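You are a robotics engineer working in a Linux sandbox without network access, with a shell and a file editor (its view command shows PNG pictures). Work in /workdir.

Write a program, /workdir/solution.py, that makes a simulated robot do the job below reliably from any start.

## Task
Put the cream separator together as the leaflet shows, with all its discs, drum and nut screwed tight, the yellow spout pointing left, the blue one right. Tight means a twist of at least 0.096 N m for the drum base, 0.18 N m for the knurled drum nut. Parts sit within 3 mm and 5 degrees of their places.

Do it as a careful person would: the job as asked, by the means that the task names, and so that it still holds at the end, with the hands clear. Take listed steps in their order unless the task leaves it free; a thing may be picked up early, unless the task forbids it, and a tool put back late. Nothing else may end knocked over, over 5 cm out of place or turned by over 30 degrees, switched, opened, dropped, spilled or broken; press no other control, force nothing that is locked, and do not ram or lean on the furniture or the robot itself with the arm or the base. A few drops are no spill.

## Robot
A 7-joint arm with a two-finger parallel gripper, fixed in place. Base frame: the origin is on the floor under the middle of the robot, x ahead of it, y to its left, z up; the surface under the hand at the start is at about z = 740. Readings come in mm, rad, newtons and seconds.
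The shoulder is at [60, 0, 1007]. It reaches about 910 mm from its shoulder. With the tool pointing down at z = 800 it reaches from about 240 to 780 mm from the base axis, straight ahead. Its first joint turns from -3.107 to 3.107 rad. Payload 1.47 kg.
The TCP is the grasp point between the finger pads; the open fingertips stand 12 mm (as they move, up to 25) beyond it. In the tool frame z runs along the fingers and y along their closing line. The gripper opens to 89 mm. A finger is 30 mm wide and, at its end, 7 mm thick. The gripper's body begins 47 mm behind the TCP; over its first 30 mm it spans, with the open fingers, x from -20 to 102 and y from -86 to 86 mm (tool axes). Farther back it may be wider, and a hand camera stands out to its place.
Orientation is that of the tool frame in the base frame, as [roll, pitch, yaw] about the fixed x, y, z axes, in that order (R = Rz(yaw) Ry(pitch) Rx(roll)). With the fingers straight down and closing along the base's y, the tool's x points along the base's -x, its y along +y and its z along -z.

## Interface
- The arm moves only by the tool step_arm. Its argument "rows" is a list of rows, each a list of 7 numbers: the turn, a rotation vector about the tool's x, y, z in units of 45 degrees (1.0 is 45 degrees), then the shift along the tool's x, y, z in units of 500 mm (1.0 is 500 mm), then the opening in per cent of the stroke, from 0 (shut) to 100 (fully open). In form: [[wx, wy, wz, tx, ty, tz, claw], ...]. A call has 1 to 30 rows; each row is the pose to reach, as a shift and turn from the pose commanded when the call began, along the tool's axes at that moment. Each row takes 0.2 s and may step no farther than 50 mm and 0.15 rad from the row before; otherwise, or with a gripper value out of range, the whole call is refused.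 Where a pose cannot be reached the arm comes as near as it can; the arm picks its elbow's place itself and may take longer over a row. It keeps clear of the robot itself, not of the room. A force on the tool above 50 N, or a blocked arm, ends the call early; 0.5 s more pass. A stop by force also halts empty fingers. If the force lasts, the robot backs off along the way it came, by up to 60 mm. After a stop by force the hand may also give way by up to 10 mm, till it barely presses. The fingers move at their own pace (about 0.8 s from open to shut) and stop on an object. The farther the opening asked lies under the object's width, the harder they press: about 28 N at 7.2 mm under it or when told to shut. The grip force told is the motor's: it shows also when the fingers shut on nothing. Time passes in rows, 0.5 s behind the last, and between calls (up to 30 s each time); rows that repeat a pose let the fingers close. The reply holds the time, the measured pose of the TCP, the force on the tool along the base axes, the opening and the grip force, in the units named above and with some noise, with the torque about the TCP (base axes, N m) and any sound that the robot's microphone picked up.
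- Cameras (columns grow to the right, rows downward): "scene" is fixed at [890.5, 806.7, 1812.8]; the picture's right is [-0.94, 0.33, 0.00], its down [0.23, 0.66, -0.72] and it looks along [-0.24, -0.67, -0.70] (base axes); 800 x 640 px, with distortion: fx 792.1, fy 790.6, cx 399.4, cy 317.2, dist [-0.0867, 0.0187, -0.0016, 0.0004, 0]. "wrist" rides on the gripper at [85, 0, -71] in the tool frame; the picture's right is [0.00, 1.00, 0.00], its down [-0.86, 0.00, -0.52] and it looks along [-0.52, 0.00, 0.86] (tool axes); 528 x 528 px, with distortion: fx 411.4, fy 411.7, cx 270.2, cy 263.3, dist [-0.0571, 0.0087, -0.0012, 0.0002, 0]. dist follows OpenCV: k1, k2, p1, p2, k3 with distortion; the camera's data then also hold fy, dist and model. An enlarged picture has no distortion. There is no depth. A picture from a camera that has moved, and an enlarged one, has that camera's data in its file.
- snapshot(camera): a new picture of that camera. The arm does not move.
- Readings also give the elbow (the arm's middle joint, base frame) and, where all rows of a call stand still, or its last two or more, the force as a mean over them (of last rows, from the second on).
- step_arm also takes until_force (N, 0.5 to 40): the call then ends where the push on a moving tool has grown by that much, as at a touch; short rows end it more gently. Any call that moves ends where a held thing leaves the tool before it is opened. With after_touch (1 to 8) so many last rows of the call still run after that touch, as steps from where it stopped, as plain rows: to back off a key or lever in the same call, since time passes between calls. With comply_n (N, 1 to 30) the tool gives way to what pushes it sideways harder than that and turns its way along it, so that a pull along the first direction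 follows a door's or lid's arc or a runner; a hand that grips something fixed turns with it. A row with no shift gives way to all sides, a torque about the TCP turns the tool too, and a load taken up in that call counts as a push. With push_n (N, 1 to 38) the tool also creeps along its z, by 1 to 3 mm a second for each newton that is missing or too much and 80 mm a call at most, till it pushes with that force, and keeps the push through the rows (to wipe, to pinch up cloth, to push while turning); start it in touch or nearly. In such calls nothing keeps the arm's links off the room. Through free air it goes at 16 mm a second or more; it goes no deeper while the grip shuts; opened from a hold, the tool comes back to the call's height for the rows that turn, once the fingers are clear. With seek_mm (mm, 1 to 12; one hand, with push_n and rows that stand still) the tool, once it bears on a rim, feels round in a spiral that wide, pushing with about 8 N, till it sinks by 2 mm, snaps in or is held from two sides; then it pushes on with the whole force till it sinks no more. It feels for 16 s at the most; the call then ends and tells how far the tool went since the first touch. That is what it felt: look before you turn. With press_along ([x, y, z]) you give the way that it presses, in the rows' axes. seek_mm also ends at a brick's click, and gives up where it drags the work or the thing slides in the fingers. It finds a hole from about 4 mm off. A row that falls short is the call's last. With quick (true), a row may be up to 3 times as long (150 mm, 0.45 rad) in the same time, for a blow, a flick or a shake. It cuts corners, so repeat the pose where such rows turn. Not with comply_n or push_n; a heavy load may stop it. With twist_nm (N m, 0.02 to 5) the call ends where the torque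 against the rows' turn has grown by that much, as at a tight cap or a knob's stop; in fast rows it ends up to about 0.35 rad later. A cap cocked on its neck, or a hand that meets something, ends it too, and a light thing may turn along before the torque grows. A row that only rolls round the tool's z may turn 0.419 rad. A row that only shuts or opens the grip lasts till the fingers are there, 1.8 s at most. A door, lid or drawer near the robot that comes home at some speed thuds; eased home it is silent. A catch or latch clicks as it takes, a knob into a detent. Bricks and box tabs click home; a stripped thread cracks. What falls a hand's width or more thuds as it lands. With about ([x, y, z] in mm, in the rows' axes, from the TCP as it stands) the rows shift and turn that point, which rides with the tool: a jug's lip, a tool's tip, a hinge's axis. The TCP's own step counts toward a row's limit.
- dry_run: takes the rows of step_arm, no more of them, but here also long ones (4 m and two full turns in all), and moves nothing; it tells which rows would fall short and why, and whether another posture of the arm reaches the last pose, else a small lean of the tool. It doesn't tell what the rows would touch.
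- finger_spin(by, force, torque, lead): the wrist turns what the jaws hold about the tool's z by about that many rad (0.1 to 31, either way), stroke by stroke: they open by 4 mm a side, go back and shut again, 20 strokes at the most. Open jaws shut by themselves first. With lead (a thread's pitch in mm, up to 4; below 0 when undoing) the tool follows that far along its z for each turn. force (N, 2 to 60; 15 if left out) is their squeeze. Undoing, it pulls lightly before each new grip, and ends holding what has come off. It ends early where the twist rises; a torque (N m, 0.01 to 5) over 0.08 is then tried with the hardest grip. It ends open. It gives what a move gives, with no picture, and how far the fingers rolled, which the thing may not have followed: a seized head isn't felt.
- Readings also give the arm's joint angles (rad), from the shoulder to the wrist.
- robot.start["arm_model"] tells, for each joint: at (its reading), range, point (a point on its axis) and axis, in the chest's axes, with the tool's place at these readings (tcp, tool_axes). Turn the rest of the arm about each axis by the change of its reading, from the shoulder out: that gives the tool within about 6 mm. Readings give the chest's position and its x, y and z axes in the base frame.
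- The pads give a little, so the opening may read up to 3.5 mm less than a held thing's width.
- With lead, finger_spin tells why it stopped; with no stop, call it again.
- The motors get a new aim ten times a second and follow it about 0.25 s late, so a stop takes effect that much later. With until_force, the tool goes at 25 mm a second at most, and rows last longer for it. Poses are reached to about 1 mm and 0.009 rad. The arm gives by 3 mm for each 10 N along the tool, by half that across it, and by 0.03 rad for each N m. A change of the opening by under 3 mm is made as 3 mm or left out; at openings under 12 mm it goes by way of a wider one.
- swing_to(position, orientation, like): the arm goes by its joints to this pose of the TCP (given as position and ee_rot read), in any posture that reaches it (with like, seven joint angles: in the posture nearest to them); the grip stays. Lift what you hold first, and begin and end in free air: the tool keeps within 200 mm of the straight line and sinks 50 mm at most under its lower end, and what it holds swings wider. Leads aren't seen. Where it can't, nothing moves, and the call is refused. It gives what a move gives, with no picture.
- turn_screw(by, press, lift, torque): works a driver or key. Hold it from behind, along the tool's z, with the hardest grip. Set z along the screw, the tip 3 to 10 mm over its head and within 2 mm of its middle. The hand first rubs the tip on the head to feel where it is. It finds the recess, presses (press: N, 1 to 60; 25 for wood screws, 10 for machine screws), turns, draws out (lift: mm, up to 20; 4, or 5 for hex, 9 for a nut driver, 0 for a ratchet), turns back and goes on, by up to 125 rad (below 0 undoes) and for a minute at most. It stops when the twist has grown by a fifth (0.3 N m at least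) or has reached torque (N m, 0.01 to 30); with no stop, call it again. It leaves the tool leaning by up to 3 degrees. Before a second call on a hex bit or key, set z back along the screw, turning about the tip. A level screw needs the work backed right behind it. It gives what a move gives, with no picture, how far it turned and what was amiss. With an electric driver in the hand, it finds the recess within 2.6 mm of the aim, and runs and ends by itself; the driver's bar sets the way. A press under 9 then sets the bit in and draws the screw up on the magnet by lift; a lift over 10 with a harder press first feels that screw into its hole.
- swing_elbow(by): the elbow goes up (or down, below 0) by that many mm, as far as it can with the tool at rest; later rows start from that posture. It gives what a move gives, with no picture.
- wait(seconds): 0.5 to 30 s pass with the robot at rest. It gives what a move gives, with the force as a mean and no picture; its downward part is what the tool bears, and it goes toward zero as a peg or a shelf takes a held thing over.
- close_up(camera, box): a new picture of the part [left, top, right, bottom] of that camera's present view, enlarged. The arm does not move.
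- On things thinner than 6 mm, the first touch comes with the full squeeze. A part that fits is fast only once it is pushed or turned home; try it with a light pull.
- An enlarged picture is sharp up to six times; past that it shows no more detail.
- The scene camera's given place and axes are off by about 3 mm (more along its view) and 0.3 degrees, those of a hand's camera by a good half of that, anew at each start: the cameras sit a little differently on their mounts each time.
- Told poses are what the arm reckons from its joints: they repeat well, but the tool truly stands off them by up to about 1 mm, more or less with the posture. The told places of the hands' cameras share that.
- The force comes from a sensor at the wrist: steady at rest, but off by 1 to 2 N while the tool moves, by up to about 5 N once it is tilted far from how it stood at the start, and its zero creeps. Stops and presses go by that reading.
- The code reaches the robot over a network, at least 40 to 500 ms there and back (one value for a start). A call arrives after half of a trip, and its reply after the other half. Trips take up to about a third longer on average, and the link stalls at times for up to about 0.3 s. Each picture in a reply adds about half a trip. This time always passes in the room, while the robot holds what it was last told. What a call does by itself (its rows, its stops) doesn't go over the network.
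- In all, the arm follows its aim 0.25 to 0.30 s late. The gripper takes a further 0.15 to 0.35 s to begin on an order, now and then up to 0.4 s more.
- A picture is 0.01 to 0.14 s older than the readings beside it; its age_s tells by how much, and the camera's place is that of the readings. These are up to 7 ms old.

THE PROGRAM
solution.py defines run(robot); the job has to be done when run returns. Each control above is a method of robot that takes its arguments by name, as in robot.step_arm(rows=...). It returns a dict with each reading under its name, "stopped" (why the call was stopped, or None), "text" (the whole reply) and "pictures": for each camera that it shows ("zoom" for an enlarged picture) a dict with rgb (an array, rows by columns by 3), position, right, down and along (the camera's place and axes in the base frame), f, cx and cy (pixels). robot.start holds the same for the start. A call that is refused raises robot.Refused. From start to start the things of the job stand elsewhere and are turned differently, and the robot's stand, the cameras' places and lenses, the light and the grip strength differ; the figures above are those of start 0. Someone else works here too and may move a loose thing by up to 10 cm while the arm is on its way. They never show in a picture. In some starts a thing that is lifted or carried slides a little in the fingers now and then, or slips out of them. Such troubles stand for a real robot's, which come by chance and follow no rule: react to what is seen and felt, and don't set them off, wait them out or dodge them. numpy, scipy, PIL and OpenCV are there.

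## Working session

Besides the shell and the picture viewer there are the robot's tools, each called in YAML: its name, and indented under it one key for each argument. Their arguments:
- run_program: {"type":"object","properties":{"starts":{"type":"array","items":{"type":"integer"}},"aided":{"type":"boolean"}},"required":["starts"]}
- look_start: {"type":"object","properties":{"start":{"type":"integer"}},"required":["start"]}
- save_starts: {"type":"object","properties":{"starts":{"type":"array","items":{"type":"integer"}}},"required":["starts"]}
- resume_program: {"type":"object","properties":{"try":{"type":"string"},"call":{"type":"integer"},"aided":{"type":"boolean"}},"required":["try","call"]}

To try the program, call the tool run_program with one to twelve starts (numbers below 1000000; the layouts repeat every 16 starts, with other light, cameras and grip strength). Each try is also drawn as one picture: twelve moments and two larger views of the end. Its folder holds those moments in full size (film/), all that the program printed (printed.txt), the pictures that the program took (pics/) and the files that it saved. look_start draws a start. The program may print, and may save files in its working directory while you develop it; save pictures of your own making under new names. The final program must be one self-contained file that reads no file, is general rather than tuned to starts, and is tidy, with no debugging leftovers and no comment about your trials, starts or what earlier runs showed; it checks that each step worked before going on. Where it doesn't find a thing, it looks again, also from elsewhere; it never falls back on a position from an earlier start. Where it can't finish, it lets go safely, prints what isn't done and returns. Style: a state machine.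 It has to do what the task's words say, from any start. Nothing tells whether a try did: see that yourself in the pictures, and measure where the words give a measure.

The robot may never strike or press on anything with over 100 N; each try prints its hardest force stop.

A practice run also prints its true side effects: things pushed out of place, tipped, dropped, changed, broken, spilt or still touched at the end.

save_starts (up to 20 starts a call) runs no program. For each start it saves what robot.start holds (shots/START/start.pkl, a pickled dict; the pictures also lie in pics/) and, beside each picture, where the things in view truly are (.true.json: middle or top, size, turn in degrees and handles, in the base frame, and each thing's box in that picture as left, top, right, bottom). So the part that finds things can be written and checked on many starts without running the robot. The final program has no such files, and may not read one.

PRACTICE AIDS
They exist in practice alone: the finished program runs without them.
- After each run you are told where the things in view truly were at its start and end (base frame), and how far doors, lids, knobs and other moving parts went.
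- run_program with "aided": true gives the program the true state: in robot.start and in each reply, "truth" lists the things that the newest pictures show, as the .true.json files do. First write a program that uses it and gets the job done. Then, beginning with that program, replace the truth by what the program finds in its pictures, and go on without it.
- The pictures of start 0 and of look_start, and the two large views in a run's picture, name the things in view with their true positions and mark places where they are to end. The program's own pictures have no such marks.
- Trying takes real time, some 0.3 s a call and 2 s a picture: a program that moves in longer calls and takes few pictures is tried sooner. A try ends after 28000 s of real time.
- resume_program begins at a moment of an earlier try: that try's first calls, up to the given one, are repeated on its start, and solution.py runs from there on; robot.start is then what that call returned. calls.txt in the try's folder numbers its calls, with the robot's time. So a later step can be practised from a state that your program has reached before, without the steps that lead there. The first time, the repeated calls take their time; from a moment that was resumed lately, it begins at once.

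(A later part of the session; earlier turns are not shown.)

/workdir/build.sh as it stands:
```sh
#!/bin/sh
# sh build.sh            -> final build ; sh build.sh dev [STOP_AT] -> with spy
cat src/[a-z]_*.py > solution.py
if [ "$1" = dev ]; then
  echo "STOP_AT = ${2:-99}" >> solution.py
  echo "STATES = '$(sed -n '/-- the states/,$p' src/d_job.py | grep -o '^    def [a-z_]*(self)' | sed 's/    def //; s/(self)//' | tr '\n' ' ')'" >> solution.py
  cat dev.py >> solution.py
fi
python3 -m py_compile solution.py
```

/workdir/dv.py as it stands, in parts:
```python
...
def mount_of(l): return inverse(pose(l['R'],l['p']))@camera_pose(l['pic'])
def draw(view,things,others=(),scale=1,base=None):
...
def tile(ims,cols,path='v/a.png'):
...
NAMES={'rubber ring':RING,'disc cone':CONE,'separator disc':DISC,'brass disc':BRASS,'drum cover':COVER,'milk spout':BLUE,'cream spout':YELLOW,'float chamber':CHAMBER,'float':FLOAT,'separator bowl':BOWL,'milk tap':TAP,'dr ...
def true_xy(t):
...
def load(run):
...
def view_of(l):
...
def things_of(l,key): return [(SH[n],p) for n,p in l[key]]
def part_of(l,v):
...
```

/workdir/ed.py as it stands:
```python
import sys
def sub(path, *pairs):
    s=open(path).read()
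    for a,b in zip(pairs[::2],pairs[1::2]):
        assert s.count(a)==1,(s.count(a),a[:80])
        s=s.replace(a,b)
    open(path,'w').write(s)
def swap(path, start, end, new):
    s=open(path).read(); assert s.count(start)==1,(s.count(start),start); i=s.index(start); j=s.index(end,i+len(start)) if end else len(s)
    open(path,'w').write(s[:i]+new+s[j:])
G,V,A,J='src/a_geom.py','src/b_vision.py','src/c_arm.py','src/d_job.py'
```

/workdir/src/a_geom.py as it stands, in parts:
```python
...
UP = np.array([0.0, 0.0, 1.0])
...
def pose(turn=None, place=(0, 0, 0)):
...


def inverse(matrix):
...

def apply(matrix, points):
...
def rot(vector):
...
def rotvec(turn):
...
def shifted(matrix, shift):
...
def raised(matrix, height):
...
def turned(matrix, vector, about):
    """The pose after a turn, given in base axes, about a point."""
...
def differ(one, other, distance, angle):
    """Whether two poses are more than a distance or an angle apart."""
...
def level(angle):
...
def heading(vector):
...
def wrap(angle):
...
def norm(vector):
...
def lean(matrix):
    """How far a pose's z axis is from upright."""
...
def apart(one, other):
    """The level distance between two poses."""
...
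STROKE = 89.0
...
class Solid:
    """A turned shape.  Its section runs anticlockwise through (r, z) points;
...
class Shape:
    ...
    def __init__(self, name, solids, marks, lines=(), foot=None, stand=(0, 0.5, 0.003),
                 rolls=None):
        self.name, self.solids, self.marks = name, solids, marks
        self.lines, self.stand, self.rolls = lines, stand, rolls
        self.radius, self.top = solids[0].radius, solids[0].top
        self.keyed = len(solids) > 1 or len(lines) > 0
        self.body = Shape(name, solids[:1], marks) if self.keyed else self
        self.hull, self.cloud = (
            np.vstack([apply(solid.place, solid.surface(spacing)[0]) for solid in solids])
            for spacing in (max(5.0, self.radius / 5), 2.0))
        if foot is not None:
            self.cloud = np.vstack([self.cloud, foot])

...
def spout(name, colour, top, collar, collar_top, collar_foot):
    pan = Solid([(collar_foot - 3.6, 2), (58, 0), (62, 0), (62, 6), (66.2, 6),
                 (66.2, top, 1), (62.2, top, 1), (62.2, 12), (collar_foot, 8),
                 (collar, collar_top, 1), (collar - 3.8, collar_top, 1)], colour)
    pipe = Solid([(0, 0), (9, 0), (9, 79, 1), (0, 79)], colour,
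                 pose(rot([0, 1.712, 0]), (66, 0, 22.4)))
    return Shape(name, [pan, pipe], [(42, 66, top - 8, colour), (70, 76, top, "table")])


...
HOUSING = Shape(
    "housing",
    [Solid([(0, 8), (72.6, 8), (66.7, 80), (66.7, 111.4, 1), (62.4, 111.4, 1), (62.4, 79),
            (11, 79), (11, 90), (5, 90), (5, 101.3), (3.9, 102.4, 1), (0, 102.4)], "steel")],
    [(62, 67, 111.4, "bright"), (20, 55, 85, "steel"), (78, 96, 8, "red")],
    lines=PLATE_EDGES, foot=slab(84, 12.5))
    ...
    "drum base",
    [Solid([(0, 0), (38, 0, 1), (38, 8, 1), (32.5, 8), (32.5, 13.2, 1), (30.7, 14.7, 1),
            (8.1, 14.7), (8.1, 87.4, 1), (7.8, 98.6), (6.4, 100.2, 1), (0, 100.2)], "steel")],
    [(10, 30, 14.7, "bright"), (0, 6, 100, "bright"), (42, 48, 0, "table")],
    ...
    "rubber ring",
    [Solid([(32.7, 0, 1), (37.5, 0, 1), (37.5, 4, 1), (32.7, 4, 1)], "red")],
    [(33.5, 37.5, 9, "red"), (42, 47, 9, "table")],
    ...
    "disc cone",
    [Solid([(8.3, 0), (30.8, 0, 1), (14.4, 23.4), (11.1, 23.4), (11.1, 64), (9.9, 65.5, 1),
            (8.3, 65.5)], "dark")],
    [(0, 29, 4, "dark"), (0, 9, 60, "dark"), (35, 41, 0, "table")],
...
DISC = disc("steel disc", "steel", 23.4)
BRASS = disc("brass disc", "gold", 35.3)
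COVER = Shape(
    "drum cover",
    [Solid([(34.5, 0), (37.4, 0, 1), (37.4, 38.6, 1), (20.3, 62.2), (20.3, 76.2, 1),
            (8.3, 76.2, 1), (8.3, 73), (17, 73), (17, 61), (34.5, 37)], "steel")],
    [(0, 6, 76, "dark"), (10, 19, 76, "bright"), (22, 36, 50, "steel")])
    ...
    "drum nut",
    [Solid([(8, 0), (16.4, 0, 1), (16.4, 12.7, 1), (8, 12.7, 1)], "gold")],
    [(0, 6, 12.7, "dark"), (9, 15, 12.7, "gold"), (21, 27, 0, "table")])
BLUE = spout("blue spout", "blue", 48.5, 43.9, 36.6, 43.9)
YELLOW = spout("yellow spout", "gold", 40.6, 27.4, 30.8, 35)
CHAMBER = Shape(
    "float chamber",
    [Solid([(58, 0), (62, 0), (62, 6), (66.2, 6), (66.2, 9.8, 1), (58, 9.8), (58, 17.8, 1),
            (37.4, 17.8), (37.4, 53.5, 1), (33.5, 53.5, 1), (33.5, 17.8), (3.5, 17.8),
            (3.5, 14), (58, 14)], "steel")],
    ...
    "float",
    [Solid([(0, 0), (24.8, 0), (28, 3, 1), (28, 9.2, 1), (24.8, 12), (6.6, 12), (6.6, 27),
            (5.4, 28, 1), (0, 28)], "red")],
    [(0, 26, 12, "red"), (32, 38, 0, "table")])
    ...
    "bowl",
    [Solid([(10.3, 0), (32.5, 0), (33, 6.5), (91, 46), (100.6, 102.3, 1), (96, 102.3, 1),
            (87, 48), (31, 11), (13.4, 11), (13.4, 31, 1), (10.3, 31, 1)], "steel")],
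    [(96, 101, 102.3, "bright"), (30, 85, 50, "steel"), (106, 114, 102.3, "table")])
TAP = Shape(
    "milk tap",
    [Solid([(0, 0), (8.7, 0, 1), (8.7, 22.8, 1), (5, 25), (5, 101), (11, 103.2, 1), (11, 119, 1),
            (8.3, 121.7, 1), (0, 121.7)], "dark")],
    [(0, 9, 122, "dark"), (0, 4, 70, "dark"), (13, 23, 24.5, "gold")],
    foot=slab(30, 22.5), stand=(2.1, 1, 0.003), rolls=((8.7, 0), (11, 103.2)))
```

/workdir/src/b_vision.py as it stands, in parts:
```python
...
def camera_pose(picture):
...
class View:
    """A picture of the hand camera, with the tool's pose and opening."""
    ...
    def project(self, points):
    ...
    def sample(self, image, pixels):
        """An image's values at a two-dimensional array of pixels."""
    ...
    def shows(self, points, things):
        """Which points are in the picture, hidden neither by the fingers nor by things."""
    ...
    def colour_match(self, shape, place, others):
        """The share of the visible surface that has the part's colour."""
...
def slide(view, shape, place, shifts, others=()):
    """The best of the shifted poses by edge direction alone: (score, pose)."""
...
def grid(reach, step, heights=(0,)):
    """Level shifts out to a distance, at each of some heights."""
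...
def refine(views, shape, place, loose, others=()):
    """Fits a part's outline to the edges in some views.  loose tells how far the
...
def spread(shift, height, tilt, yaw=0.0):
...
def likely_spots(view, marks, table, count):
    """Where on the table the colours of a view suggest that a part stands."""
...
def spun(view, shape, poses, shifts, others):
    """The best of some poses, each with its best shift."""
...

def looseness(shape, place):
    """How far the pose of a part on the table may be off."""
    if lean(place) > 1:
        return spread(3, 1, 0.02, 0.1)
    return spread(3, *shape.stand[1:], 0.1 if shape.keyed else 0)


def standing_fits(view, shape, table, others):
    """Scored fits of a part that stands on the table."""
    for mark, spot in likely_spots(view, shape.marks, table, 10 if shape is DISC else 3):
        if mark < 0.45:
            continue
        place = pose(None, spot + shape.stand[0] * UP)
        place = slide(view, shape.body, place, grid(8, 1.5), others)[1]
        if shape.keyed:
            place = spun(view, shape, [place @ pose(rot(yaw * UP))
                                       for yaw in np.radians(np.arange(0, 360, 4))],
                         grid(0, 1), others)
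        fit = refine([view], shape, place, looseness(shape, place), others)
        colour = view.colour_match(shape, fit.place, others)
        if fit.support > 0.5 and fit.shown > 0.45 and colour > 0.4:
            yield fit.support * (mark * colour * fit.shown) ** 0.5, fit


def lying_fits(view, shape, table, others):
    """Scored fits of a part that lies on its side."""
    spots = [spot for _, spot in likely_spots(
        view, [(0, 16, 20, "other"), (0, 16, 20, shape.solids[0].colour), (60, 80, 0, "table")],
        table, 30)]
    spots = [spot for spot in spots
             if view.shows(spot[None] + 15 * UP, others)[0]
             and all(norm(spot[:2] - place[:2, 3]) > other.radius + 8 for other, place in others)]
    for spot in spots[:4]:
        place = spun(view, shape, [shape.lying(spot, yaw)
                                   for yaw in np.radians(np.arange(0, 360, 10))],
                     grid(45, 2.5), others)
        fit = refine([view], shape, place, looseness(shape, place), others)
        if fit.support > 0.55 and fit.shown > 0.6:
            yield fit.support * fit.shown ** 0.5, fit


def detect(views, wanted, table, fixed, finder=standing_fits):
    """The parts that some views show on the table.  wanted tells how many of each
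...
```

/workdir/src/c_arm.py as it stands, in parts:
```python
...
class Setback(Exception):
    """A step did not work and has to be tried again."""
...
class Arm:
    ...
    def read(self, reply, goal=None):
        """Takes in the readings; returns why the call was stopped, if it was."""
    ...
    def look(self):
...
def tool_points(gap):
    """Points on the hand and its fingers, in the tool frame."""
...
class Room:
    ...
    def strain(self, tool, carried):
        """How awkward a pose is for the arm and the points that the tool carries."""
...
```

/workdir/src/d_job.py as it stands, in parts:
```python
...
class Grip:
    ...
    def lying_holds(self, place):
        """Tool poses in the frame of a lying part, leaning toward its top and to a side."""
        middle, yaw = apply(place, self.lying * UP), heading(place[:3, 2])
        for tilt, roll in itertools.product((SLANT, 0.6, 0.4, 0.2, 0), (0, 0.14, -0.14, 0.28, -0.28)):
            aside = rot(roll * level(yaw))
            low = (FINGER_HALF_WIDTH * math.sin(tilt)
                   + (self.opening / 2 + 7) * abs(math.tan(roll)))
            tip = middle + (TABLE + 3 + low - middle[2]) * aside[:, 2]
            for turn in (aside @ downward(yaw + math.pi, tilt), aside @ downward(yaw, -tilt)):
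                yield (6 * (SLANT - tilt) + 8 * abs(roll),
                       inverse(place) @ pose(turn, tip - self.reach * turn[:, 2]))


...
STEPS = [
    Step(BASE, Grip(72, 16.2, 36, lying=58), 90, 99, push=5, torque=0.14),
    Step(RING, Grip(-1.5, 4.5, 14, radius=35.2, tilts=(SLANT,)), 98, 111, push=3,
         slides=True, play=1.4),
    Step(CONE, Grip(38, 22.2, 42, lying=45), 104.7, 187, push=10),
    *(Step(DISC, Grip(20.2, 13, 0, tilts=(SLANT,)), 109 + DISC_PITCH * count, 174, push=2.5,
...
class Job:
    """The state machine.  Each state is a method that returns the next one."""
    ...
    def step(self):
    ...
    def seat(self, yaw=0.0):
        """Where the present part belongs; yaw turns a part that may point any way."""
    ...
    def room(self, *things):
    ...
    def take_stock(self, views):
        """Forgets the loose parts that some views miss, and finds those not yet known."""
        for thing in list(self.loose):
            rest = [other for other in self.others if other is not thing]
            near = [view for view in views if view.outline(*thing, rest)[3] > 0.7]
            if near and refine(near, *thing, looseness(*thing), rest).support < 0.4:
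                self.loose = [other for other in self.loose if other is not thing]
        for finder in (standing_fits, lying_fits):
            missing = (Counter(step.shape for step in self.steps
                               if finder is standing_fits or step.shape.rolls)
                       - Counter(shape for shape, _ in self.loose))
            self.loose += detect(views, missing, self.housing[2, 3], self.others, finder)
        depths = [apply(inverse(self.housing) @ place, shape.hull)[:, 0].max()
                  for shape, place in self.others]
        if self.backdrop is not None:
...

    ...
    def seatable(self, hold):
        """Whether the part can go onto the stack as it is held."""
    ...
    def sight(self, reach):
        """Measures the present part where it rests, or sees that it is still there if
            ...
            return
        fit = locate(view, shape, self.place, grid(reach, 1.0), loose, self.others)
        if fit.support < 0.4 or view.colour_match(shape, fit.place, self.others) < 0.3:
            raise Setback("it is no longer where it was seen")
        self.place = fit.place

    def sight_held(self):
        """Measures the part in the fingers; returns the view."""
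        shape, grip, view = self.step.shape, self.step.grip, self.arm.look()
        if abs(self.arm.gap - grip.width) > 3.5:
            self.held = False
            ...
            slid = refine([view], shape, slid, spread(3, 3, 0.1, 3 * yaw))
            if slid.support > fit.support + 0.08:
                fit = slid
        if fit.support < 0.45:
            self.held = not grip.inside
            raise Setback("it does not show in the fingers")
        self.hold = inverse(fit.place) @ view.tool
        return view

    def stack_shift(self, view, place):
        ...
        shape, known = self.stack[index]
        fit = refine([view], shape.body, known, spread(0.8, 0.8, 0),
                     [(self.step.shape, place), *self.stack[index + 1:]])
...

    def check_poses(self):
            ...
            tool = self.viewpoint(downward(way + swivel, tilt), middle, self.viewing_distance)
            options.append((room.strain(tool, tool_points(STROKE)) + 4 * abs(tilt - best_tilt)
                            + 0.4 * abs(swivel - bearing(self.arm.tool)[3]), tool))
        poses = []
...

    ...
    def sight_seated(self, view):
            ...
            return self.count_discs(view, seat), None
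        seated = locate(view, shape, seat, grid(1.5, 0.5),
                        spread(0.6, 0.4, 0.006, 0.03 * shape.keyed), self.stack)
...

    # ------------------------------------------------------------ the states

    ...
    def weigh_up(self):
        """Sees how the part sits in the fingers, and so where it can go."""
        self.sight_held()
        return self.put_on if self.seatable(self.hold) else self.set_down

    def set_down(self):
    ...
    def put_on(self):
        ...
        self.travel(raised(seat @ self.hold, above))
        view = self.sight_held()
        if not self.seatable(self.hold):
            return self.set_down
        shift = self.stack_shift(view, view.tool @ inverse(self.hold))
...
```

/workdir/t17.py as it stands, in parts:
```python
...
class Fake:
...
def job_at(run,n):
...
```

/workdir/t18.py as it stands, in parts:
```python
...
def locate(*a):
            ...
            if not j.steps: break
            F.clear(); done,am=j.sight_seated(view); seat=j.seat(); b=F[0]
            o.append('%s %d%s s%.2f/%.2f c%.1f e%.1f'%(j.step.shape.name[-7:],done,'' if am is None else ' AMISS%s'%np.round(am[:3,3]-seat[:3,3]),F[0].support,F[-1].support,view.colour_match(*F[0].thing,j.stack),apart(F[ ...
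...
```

```bash
cd /workdir && python3 - <<'E'
from ed import *
sub(G,'''    pan = Solid([(collar_foot - 3.6, 2), (58, 0), (62, 0), (62, 6), (66.2, 6),
                 (66.2, top, 1), (62.2, top, 1), (62.2, 12), (collar_foot, 8),
                 (collar, collar_top, 1), (collar - 3.8, collar_top, 1)], colour)''',
'''    pan = Solid([(collar_foot - 3.6, 2), (58, 0), (62, 0), (62, 6), (66, 6),
                 (66, top, 1), (62.4, top, 1), (62.4, 12), (collar_foot, 8),
                 (collar, collar_top, 1), (collar - 3.5, collar_top, 1)], colour)''',
'''    [Solid([(0, 0), (38, 0, 1), (38, 8, 1), (32.5, 8), (32.5, 13.2, 1), (30.7, 14.7, 1),
            (8.1, 14.7), (8.1, 87.4, 1), (7.8, 98.6), (6.4, 100.2, 1), (0, 100.2)], "steel")],''',
'''    [Solid([(0, 0), (37.9, 0, 1), (37.9, 7.7, 1), (32.4, 7.7), (32.4, 13.3, 1), (30.7, 14.5, 1),
            (8, 14.5), (7.9, 87.6, 1), (7.8, 98.6), (6.3, 100.4, 1), (0, 100.4)], "steel")],''',
'(32.7, 0, 1), (37.5, 0, 1), (37.5, 4, 1), (32.7, 4, 1)','(32.7, 0, 1), (37.6, 0, 1), (37.6, 4, 1), (32.6, 4, 1)',
'''(8.3, 0), (30.8, 0, 1), (14.4, 23.4), (11.1, 23.4), (11.1, 64), (9.9, 65.5, 1),
            (8.3, 65.5)]''','''(8.3, 0), (30.7, 0, 1), (14.4, 23.4), (11.1, 23.4), (11.1, 64), (9.9, 65.3, 1),
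            (8.3, 65.3)]''',
'"gold", 35.3)','"gold", 35.1)',
'''(34.5, 0), (37.4, 0, 1), (37.4, 38.6, 1), (20.3, 62.2), (20.3, 76.2, 1),
            (8.3, 76.2, 1)''','''(34.5, 0), (37.3, 0, 1), (37.3, 38.6, 1), (20.4, 62.2), (20.4, 76, 1),
            (8.3, 76, 1)''',
'(8, 0), (16.4, 0, 1), (16.4, 12.7, 1), (8, 12.7, 1)','(8.1, 0), (16.5, 0, 1), (16.5, 12.6, 1), (8.1, 12.6, 1)',
'48.5, 43.9, 36.6, 43.9','48.2, 43.8, 36.5, 43.8','40.6, 27.4, 30.8, 35','40.2, 27.2, 30.6, 35',
'''(66.2, 9.8, 1), (58, 9.8), (58, 17.8, 1),
            (37.4, 17.8), (37.4, 53.5, 1), (33.5, 53.5, 1), (33.5, 17.8), (3.5, 17.8),''',
'''(66.2, 9.5, 1), (58, 9.5), (58, 17.7, 1),
            (37.2, 17.7), (37.2, 53.2, 1), (33.6, 53.2, 1), (33.6, 17.7), (3.5, 17.7),''',
'''(28, 3, 1), (28, 9.2, 1), (24.8, 12), (6.6, 12), (6.6, 27),
            (5.4, 28, 1), (0, 28)]''','''(27.7, 2.9, 1), (27.7, 8.9, 1), (24.8, 12), (6.6, 12), (6.6, 27),
            (5.4, 27.7, 1), (0, 27.7)]''',
'''[(10.3, 0), (32.5, 0), (33, 6.5), (91, 46), (100.6, 102.3, 1), (96, 102.3, 1),
            (87, 48), (31, 11), (13.4, 11), (13.4, 31, 1), (10.3, 31, 1)]''',
'''[(10.7, 0), (32.5, 0), (33, 6.5), (91, 46), (99.9, 102.8, 1), (95.5, 102.8, 1),
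            (87, 48), (31, 11), (13.8, 11), (13.8, 30.4, 1), (10.7, 30.4, 1)]''',
'''(0, 0), (8.7, 0, 1), (8.7, 22.8, 1), (5, 25), (5, 101), (11, 103.2, 1), (11, 119, 1),
            (8.3, 121.7, 1), (0, 121.7)]''','''(0, 0), (8.6, 0, 1), (9.1, 22.8, 1), (5, 25), (5, 101), (10.9, 103, 1),
            (10.9, 119, 1), (8, 122, 1), (0, 122)]''','rolls=((8.7, 0), (11, 103.2))','rolls=((8.6, 0), (10.9, 103))',
'''        self.keyed = len(solids) > 1 or len(lines) > 0
''','''        self.pipe = solids[1] if len(solids) > 1 else None
        self.keyed = bool(self.pipe or lines)
''')
sub(V,'''def looseness(shape, place):''','''def aim_pipe(view, shape, place, others):
    """A spout's pose turned to where its pipe shows, or None if it shows nowhere."""
    pipe = shape.pipe
    tracks = apply(pipe.place, [(-pipe.radius, side, along) for side in (0, -17, 17)
                                for along in np.linspace(10, pipe.top - 4, 16)])
    poses = [place @ pose(rot(yaw * UP)) for yaw in np.radians(np.arange(0, 360, 2))]
    points = np.array([apply(spout_pose, tracks) for spout_pose in poses])
    shown = view.shows(points.reshape(-1, 3), [(shape.body, place), *others])
    colour = view.sample(view.colours[pipe.colour], view.project(points))
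    spine, left, right = np.split(colour * shown.reshape(colour.shape), 3, axis=1)
    scores = (spine * (1 - np.minimum(left, right))).mean(1)
    best = sum(np.roll(scores, shift) / (3 + abs(shift)) for shift in range(-4, 5)).argmax()
    return poses[best] if scores[best] > 0.4 else None


def prop_up(view, fit, others):
    """The better of a fit on the table and one with the part propped up on something."""
    shape, place = fit.thing
    poses = [raised(place, 4), raised(place, 8)]
    for tilt, yaw in itertools.product((0.07, 0.15, 0.3), np.radians(np.arange(0, 360, 45))):
        poses.append(turned(place, tilt * level(yaw + math.pi / 2),
                            place[:3, 3] + shape.radius * level(yaw)))
    propped = refine([view], shape, spun(view, shape, poses, grid(9, 1.0), others),
                     spread(3, 2, 0.05, 0.1 * shape.keyed), others)
    return propped if propped.support > max(0.65, fit.support + 0.12) else fit


def looseness(shape, place):''',
'''def standing_fits(view, shape, table, others):
    """Scored fits of a part that stands on the table."""''','''def standing_fits(view, shape, table, others, propped=False):
    """Scored fits of a part that stands on the table."""''',
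'''        if shape.keyed:
            place = spun(view, shape, [place @ pose(rot(yaw * UP))
                                       for yaw in np.radians(np.arange(0, 360, 4))],
                         grid(0, 1), others)
        fit = refine([view], shape, place, looseness(shape, place), others)
''','''        if shape.pipe:
            place = aim_pipe(view, shape, place, others)
        elif shape.keyed:
            place = spun(view, shape, [place @ pose(rot(yaw * UP))
                                       for yaw in np.radians(np.arange(0, 90, 3))],
                         grid(0, 1), others)
        if place is None:
            continue
        fit = refine([view], shape, place, looseness(shape, place), others)
        if propped:
            fit = prop_up(view, fit, others)
''','''def lying_fits(view, shape, table, others):''','''def propped_fits(view, shape, table, others):
    """Scored fits of a part that has come to rest partly on something else."""
    return standing_fits(view, shape, table, others, propped=True)


def lying_fits(view, shape, table, others):''')
sub(J,'''            aside = rot(roll * level(yaw))
''','''            aside = rot(roll * place[:3, 2])
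''','''        for finder in (standing_fits, lying_fits):
            missing = (Counter(step.shape for step in self.steps
                               if finder is standing_fits or step.shape.rolls)
                       - Counter(shape for shape, _ in self.loose))
''','''        shapes = [step.shape for step in self.steps]
        for finder, sought in ((standing_fits, shapes),
                               (lying_fits, [shape for shape in shapes if shape.rolls]),
                               (propped_fits, shapes[:1])):
            missing = Counter(sought) - Counter(shape for shape, _ in self.loose)
''','''        fit = locate(view, shape, self.place, grid(reach, 1.0), loose, self.others)
''','''        fit = locate(view, shape, self.place, grid(reach, 1.0), loose, self.others)
        if fit.support < 0.72 and lean(self.place) < 1:
            fit = prop_up(view, fit, self.others)
''','''    def sight_held(self):
        """Measures the part in the fingers; returns the view."""
        shape, grip, view = self.step.shape, self.step.grip, self.arm.look()
''','''    def sight_held(self, view):
        """Measures the part in the fingers; tells whether it can go onto the stack so."""
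        shape, grip = self.step.shape, self.step.grip
''','''            if slid.support > fit.support + 0.08:
                fit = slid
        if fit.support < 0.45:
            self.held = not grip.inside
            raise Setback("it does not show in the fingers")
        self.hold = inverse(fit.place) @ view.tool
        return view
''','''            if slid.support > max(0.55, fit.support + 0.08):
                fit = slid
        if fit.support > 0.45:
            self.hold = inverse(fit.place) @ view.tool
        elif grip.inside:
            self.held = False
            raise Setback("it does not show on the fingers")
        return self.seatable(self.hold) and (fit.support > 0.45 or self.setbacks > 2)
''','''        self.sight_held()
        return self.put_on if self.seatable(self.hold) else self.set_down
''','''        return self.put_on if self.sight_held(self.arm.look()) else self.set_down
''','''        self.sight_held()
        lowest''','''        self.sight_held(arm.look())
        lowest''','''        view = self.sight_held()
        if not self.seatable(self.hold):
''','''        view = arm.look()
        if not self.sight_held(view):
''')
swap(J,'''        seated = locate(view, shape, seat, grid(1.5, 0.5),''','''    # ------------------------------------------------------------ the states''','''        start = aim_pipe(view, shape, seat, self.stack) if shape.pipe else seat
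        if start is None:
            return 0, None
        seated = locate(view, shape, start, grid(1.5, 0.5),
                        spread(0.6, 0.4, 0.006, 0.05 * shape.keyed), self.stack)
        heights = [1.0] if step.play else np.arange(3, self.stack_top - seat[2, 3] + 4, 1.0)
        amiss = locate(view, shape, start, grid(7, 1.0, heights),
                       spread(3, 3, 0.15, 0.1 * shape.keyed), self.stack)
        best = seated
        if amiss.support > seated.support + 0.12 and differ(amiss.place, seated.place, 2.5, 0.07):
            best = amiss
        if best.support < 0.6 or view.colour_match(*best.thing, self.stack) < 0.45:
            return 0, None
        if (best is seated and apart(seated.place, seat) < (step.play or 2.6)
                and not differ(seated.place, seat, math.inf, 0.06)):
            return 1, None
        return 0, shifted(best.place, -shift)

''')
E
cat > /tmp/a.py <<'E'
exec(open('t17.py').read())
j,v=job_at('023_start4',547); j.loose=[t for t in j.loose if t[0] is not BLUE]; t=time.time(); j.take_stock([v]); print(time.time()-t)
pl=[p for s,p in j.loose if s is BLUE][0]; print(pl[:3,3],math.degrees(heading(pl[:3,0])),math.degrees(lean(pl)))
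L=load('023_start4'); j.loose=[t for t in j.loose if t[0] is not BLUE]; j.place=pl
for n,r in ((553,14),(557,4),(570,14),(574,4),(578,3)):
    w=view_of(L[n]); j.arm.look=lambda:w; t=time.time(); j.sight(r); pl=j.place; print(n,pl[:3,3],'%.1f %.1f'%(math.degrees(heading(pl[:3,0])),math.degrees(lean(pl))),refine([w],BLUE,pl,looseness(BLUE,pl),j.others).support,time.time()-t)
E
python3 /tmp/a.py; sed -i "s/seat=j.seat(); b=F\[0\]/seat=j.seat(); F[:]=F or [Fit(j.step.shape,seat)]/" t18.py; python3 t18.py 023_start0 023_start1 023_start4 021_start5| grep -v "^. [0-9]* el disc" | cut -c1-90 | grep -v " 1 s0.[89].* 0 s"
```

```text
0.27539610862731934
[527.21 -51.55 739.85] -86.50659570612311 0.08031320151668697
553 [526.17 -50.8  746.3 ] -86.7 3.9 0.9255585464487641 0.2514047622680664
557 [526.84 -51.12 745.81] -86.7 3.9 0.8438293371759344 0.06859350204467773
570 [526.16 -51.19 746.31] -86.7 3.9 0.9274135433549026 0.08071064949035645
574 [526.92 -51.38 745.68] -86.7 3.9 0.8471939021606825 0.06908345222473145
578 [526.92 -51.38 745.68] -86.7 3.9 0.8571541154331259 0.039324283599853516
0 654 chamber 1 s0.79/0.79 c1.0 e0.6  | float 0 s0.35/0.34 c0.0 e1.9
0 748 ilk tap 1 s0.88/0.91 c0.8 e1.5
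1 417 ss disc 1 s0.74/0.80 c0.9 e0.5  | m cover 0 s0.38/0.43 c0.3 e2.1
1 517 e spout 0 s0.00/0.00 c1.0 e0.3  | w spout 0 s0.00/0.00 c0.0 e0.0
1 582 chamber 1 s0.75/0.75 c1.0 e0.7  | float 0 s0.29/0.37 c0.0 e1.8
1 677 ilk tap 1 s0.83/0.85 c0.8 e1.4
4 110 um base 1 s0.78/0.78 c1.0 e0.1  | er ring 0 s0.45/0.72 c0.0 e0.3
4 597 e spout 0 AMISS[ 1.  1. -2.] s0.76/0.65 c1.0 e1.2  | w spout 0 s0.23/0.25 c0.0 e1.5
4 691 chamber 1 s0.77/0.64 c0.9 e0.8  | float 0 s0.28/0.32 c0.0 e2.5
4 723 float 1 s0.75/0.78 c1.0 e1.2  | bowl 0 s0.14/0.23 c0.4 e1.9
4 755 bowl 1 s0.76/0.77 c0.8 e0.2  | ilk tap 0 s0.24/0.26 c0.3 e0.7
4 790 ilk tap 1 s0.77/0.75 c0.9 e1.4
5 425 e spout 0 AMISS[ 1. -1. -1.] s0.76/0.65 c0.9 e1.3  | w spout 0 s0.00/0.00 c0.0 e1.3
5 478 chamber 1 s0.79/0.79 c0.9 e0.7  | float 0 s0.30/0.32 c0.0 e1.9
5 487 chamber 1 s0.78/0.77 c0.9 e0.5  | float 0 s0.34/0.37 c0.0 e1.8
5 514 float 0 AMISS[ 2. -1. -0.] s0.90/0.91 c1.0 e2.3  | bowl 0 s0.11/0.23 c0.6 e0.2
5 517 float 0 AMISS[ 2. -2.  0.] s0.83/0.83 c0.9 e2.6  | bowl 0 s0.26/0.26 c0.2 e1.2
5 533 bowl 0 s0.23/0.22 c0.3 e1.6  | ilk tap 0 s0.13/0.20 c0.0 e1.8
5 537 bowl 0 s0.17/0.22 c0.4 e1.7  | ilk tap 0 s0.23/0.23 c0.0 e2.0
5 540 bowl 0 s0.19/0.22 c0.3 e1.0  | ilk tap 0 s0.30/0.45 c0.3 e1.7
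5 642 ilk tap 1 s0.79/0.85 c0.8 e1.6
```

```bash
cd /workdir && rm v/a.png; python3 sv.py 3 1 0 023_start1:517 021_start5:425 023_start0:565
```

```text
(no output)
```

View /workdir/v/a.png

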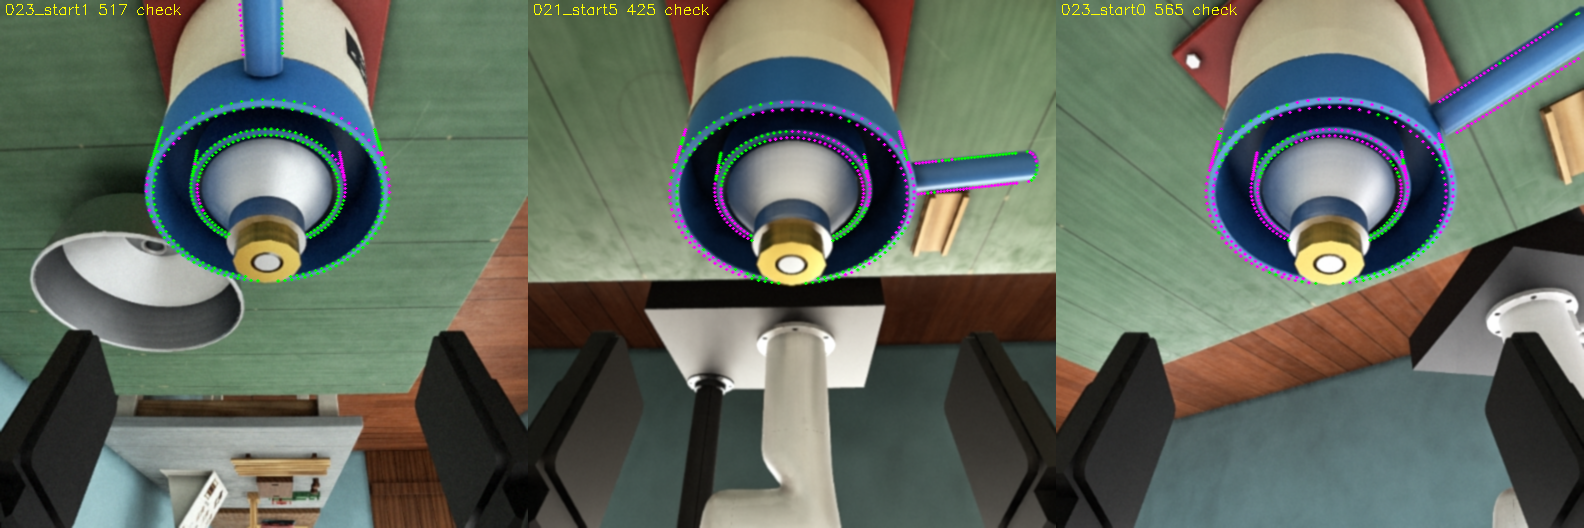

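```bash
cd /workdir && cat > /tmp/a.py <<'E'
exec(open('t17.py').read())
for run,n in (('021_start5',425),('023_start0',565),('023_start4',597),('021_start5',452)):
    L=load(run); l=L[n]; v=view_of(l); sh,seat=part_of(l,v); st=things_of(l,'stack')
    p=aim_pipe(v,sh,seat,st); print(n,math.degrees(wrap(heading(p[:3,0])-heading(seat[:3,0]))))
    f=locate(v,sh,p,grid(1.5,.5),spread(.6,.4,.006,.05),st); print('  ',f.support,rotvec(f.place[:3,:3]@seat[:3,:3].T)*57.3)
    pipe=sh.pipe; T=apply(seat@pipe.place,[(-9,0,a) for a in np.linspace(10,75,8)]); print(v.sample(v.colours[pipe.colour],v.project(T)[None]), v.shows(T,[(sh.body,seat),*st]))
E
python3 /tmp/a.py
```

```text
425 5.999999999999983
   0.7697721074152566 [-0.    0.01  6.27]
[[0.21 0.17 0.13 0.07 0.13 0.22 0.18 0.25]] [ True  True  True  True  True  True  True  True]
565 4.000000000000005
   0.8169378448022071 [ 0.06 -0.05  3.24]
[[1.   0.98 0.94 0.85 0.9  0.87 0.91 1.  ]] [ True  True  True  True  True  True  True False]
597 -163.99999999999997
   0.8071530316773848 [   0.16    0.15 -163.22]
[[1.   0.67 0.   0.   0.   0.   0.   0.  ]] [False False  True  True  True  True  True  True]
452 0.0
   0.8969224605718668 [-0.03 -0.12 -0.06]
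[[1.   1.   1.   1.   1.   0.99 0.   0.  ]] [ True  True  True  True False False False False]
```

```bash
cd /workdir && cat > /tmp/b.py <<'E'
exec(open('t17.py').read())
for run,n in (('021_start5',425),('023_start0',565),('023_start1',517)):
    L=load(run); l=L[n]; v=view_of(l); sh,seat=part_of(l,v)
    logs=np.log(v.image+10); ws=np.dstack([logs[...,0]-logs[...,1],logs[...,1]-logs[...,2]])
    T=apply(seat@sh.pipe.place,[(x,0,20) for x in (-9,-4,0,4,8)]); print(v.sample(ws,v.project(T)[None])[0].tolist().__repr__()[:0],np.round(v.sample(ws,v.project(T)[None])[0],2).tolist(),'floor',ws[470,300],'table',ws[100,60])
E
python3 /tmp/b.py 2>&1 | sed 's/\([0-9]\.[0-9][0-9]\)[0-9]*/\1/g'
```

```text
 [[-0.10, -0.05], [-0.43, -0.31], [-0.40, -0.28], [-0.34, -0.25], [-0.37, -0.25]] floor [0.03 0.09] table [-0.18  0.28]
 [[-0.27, -0.20], [-0.40, -0.28], [-0.46, -0.34], [-0.46, -0.37], [-0.43, -0.34]] floor [-0.22 -0.02] table [-0.21  0.21]
 [[-0.52, -0.33], [-0.51, -0.33], [-0.50, -0.31], [-0.51, -0.33], [-0.52, -0.33]] floor [0.17 0.31] table [-0.25  0.27]
```

```bash
cd /workdir && python3 - <<'E'
from ed import *
sub(V,'[(-pipe.radius, side, along) for side in (0, -17, 17)','[(0, side, along) for side in (0, -17, 17)',
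'''    return poses[best] if scores[best] > 0.4 else None
''','''    if scores[best] < 0.4:
        return None
    return spun(view, shape, np.roll(poses, 3 - best, 0)[:7], grid(1.5, 0.5), others)
''')
sub(J,'''            options.append((room.strain(tool, tool_points(STROKE)) + 4 * abs(tilt - best_tilt)
''','''            end_on = abs(level(way + swivel) @ seat[:3, 0]) if shape.pipe else 0
            options.append((room.strain(tool, tool_points(STROKE)) + 4 * abs(tilt - best_tilt)
                            + 2 * end_on
''')
E
python3 /tmp/a.py; python3 t18.py 023_start0 023_start1 023_start4 021_start5| grep "^. [0-9]* . spout" | cut -c1-90; cat t15.py; ls t1?.py; grep -l "detect" t*.py
```

```text
425 0.0
   0.9211643857002153 [0.14 0.06 0.08]
[[0.21 0.17 0.13 0.07 0.13 0.22 0.18 0.25]] [ True  True  True  True  True  True  True  True]
565 0.0
   0.9275555207156146 [-0.   -0.08  0.91]
[[1.   0.98 0.94 0.85 0.9  0.87 0.91 1.  ]] [ True  True  True  True  True  True  True False]
597 -160.00000000000003
   0.9105419978889361 [   0.22   -0.07 -160.62]
[[1.   0.67 0.   0.   0.   0.   0.   0.  ]] [False False  True  True  True  True  True  True]
452 0.0
   0.8969224605718668 [-0.03 -0.12 -0.06]
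[[1.   1.   1.   1.   1.   0.99 0.   0.  ]] [ True  True  True  True False False False False]
0 565 e spout 1 s0.92/0.92 c1.0 e1.5  | w spout 0 s0.00/0.00 c0.0 e1.1
0 597 w spout 1 s0.91/0.91 c1.0 e0.2  | chamber 0 s0.28/0.26 c0.1 e1.7
1 517 e spout 0 s0.00/0.00 c1.0 e0.3  | w spout 0 s0.00/0.00 c0.0 e0.0
1 549 w spout 1 s0.92/0.92 c1.0 e0.0  | chamber 0 s0.26/0.26 c0.1 e1.8
4 597 e spout 0 AMISS[ 1.  1. -2.] s0.79/0.73 c1.0 e1.2  | w spout 0 s0.00/0.00 c0.0 e0.0
4 630 w spout 1 s0.92/0.92 c1.0 e0.3  | chamber 0 s0.28/0.24 c0.0 e1.6
5 425 e spout 1 s0.89/0.67 c0.9 e1.2  | w spout 0 s0.00/0.00 c0.0 e1.3
5 452 w spout 1 s0.90/0.89 c1.0 e0.1  | chamber 0 s0.23/0.24 c0.0 e1.8
exec(open('dv.py').read())
class Fake:
    class Refused(Exception): pass
    def __init__(s,n): s.start=pickle.load(open(f'shots/{n}/start.pkl','rb'))
    def dry_run(s,rows): return {}
for n in [int(a) for a in sys.argv[1:]]:
    L=pickle.load(open(f'runs/017_start{n}/log.pkl','rb')); M=mount_of(L[0])
    j=Job(Fake(n)); j.overview=[View(l['pic'],camera_pose(l['pic'])@inverse(M),M,pose(),l['gap']) for l in L]
    place=detect(j.overview,{HOUSING:1},740,[])[0][1]; way=azimuth(place[:3,3]); yaw=way+wrap(4*(heading(place[:3,0])-way))/4
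    j.stack=[(HOUSING,pose(rot(yaw*UP),place[:3,3]))]; t0=time.time(); j.take_stock(j.overview); print(n,'stock',len(j.loose),'%.0f s'%(time.time()-t0),'back',(inverse(j.housing)@j.backdrop)[0,3])
    j.arm.tool=j.arm.aim=j.lookout(400,way); j.arm.joints=np.ones(7); o=[]
    while len(j.steps)>19-int(os.environ.get("K",19)):
        j.choose(); j.arm.opening=j.step.grip.opening; t0=time.time()
        try:
            h=j.plan(); b=bearing(j.place@h); room=j.room()
            g=j.destination(room,raised(j.place@h,30),h,j.seats if j.seatable(h) else j.stands); c=bearing(g@h)
            o.append('%s r%.0f s%.1f t%.1f c%.1f>s%.1f t%.1f%s(%.0fs)'%(j.step.shape.name.split()[-1],b[0],b[3],b[5],j.grasp_cost(room,h,j.carried()),c[3],c[5],'' if j.seatable(h) else ' r%.0f lean%.2f'%(c[0],lean(g)),time.time()-t0))
        except Setback as e: o.append('%s FAIL r%.0f'%(j.step.shape.name,bearing(j.place)[0]))
        cp=j.check_poses(); o[-1]+=' chk%d %.1f'%(len(cp),bearing(cp[0])[5]); j.stack.append((j.step.shape,j.seat())); j.steps.pop(0)
    print('; '.join(o))
t10.py
t11.py
t12.py
t13.py
t14.py
t15.py
t16.py
t17.py
t18.py
t19.py
t10.py
t14.py
t15.py
t19.py
```

```bash
cd /workdir && python3 - <<'E'
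from ed import *
sub(J,'spread(0.8, 0.8, 0),','spread(0.8, 0.4, 0),')
s=open('t15.py').read()
s=s.replace("    j.arm.tool=j.arm.aim=","    T={t['name']+str(round(t['centre'][0]/20)):t for l in L for t in l['truth']}.values(); print([(t['name'][:5],round(min(norm(true_xy(t)-p[:2,3]) for s,p in j.loose if s is NAMES[t['name']]),1),*[round(math.degrees(wrap(heading(p[:3,0])-math.radians(t['yaw'])))) for s,p in j.loose if s is NAMES[t['name']] and s.pipe]) for t in T if 'spout' in t['name']])\n    j.arm.tool=j.arm.aim=")
open('t15.py','w').write(s)
E
(K=1 python3 t15.py 0 1 2 > /tmp/o1 2>&1 &  K=1 python3 t15.py 3 6 9 > /tmp/o2 2>&1; wait); cat /tmp/o1 /tmp/o2
```

```text
0 stock 18 25 s back 322.6532563889505
[('milk ', 0.6, 0), ('cream', 1.1, 0)]
base r304 s-0.7 t0.8 c12.7>s-0.2 t-0.9 r354 lean0.25(1s) chk3 -0.3
1 stock 18 18 s back 245.74589963636788
[('milk ', 0.2, 0), ('cream', 0.8, -1)]
base r353 s0.1 t-0.0 c0.2>s-0.1 t0.0(0s) chk3 -0.3
2 stock 19 20 s back 341.23236406226465
[('milk ', 2.8, 0), ('cream', 1.7, 2)]
base r361 s1.2 t0.6 c11.2>s0.1 t-1.0 r426 lean0.25(1s) chk3 -0.3
3 stock 19 21 s back 303.538329667718
[('milk ', 1.3, -1), ('cream', 1.5, -1)]
base r359 s1.4 t-0.4 c14.9>s1.4 t1.5 r630 lean0.00(1s) chk3 -0.3
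6 stock 19 21 s back 393.0967122218194
[('milk ', 1.4, -1), ('cream', 1.4, 0)]
base r417 s-1.1 t0.8 c11.4>s0.7 t-0.8 r494 lean0.25(1s) chk3 -0.3
9 stock 19 20 s back 387.88703731705175
[('milk ', 1.8, -1), ('cream', 2.6, -1)]
base r375 s-0.6 t-0.6 c10.8>s-1.4 t1.3 r665 lean0.00(1s) chk3 -0.3
```

```bash
cd /workdir && cat > /tmp/a.py <<'E'
exec(open('t17.py').read())
for n in (0,1):
    L=pickle.load(open(f'runs/017_start{n}/log.pkl','rb')); M=mount_of(L[0])
    j=Job(Fake(n)); j.overview=[View(l['pic'],camera_pose(l['pic'])@inverse(M),M,pose(),l['gap']) for l in L]
    place=detect(j.overview,{HOUSING:1},740,[])[0][1]; j.stack=[(HOUSING,place)]; j.take_stock(j.overview)
    miss=Counter(s.shape for s in STEPS)-Counter(s for s,_ in j.loose); print([s.name for s in miss])
    for sh in miss:
        for k,v in enumerate(j.overview):
            for mark,spot in likely_spots(v,sh.marks,place[2,3],3):
                if mark<.4: continue
                p=slide(v,sh.body,pose(None,spot+sh.stand[0]*UP),grid(8,1.5),j.stack)[1]; f=refine([v],sh,p,looseness(sh,p),j.stack); print(k,'%.2f'%mark,spot,'s%.2f v%.2f c%.2f'%(f.support,f.shown,v.colour_match(sh,f.place,j.stack)))
E
python3 /tmp/a.py; grep -h stock runs/02[13]*/out.txt | head -0; for r in runs/023*; do grep -m1 stock $r/out.txt; done
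```

```text
['milk tap']
0 0.80 [ 410.61 -526.84  742.49] s0.31 v1.00 c0.38
0 0.51 [ 140.25 -626.97  742.49] s0.41 v1.00 c0.25
1 0.93 [ 434.36 -510.77  742.49] s0.41 v1.00 c0.47
['milk tap']
1 0.60 [ 635.97 -543.48  738.95] s0.46 v1.00 c0.53
2 0.46 [ 750.07 -270.22  738.95] s0.38 v1.00 c0.29
3 0.48 [619.67 212.6  738.95] s0.65 v1.00 c0.22
5 0.47 [509.67 680.69 738.95] s0.25 v1.00 c0.15
   86    stock 19 of 19
   80    stock 19 of 19
   86    stock 19 of 19
   75    stock 19 of 19
```

```bash
cd /workdir && cat > /tmp/a.py <<'E'
exec(open('t17.py').read())
ims=[]
for n,k,spot in ((0,0,[140.25,-627,742.5]),(1,1,[636,-543.5,739]),):
    L=pickle.load(open(f'runs/017_start{n}/log.pkl','rb')); M=mount_of(L[0]); l=L[k]; v=View(l['pic'],camera_pose(l['pic'])@inverse(M),M,pose(),l['gap'])
    for g in (8,20):
        p=slide(v,TAP,pose(None,np.array(spot)+2.1*UP),grid(g,1.5))[1]; f=refine([v],TAP,p,looseness(TAP,p)); print(f.support,f.place[:3,3])
        im=draw(v,[f.thing],(),3); c=np.clip(v.project(apply(f.place,60*UP)),70,458)*3; x,y=c.astype(int); ims.append(im[y-200:y+200,x-200:x+200])
tile(ims,4)
E
rm v/a.png; python3 /tmp/a.py
```

```text
0.6057404757387752 [ 138.19 -636.88  744.7 ]
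0.735644640942663 [ 137.18 -640.26  744.68]
0.45203979985804466 [ 642.36 -549.96  741.23]
0.7543483395894733 [ 648.23 -555.06  741.25]
```

View /workdir/v/a.png

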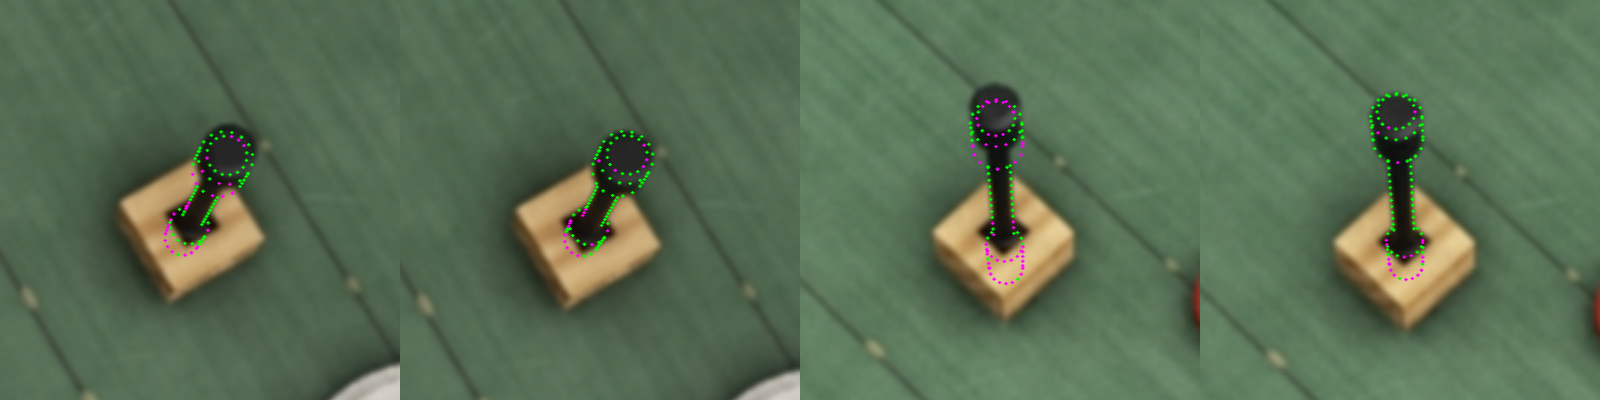

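```bash
cd /workdir && python3 - <<'E'
from ed import *
sub(V,'place = slide(view, shape.body, place, grid(8, 1.5), others)[1]','place = slide(view, shape.body, place, grid(7 + shape.top / 8, 1.5), others)[1]')
E
(K=0 python3 t15.py 0 1 2 > /tmp/o1 2>&1 &  K=0 python3 t15.py 3 6 9 > /tmp/o2 2>&1; wait); cat /tmp/o1 /tmp/o2 | grep "stock\|rror"; sh build.sh dev
```

```text
0 stock 19 21 s back 322.6532563889505
1 stock 19 12 s back 245.74589963636788
2 stock 19 25 s back 341.23236406226465
3 stock 19 23 s back 303.538329667718
6 stock 19 24 s back 393.0967122218194
9 stock 19 23 s back 387.88703731705175
```

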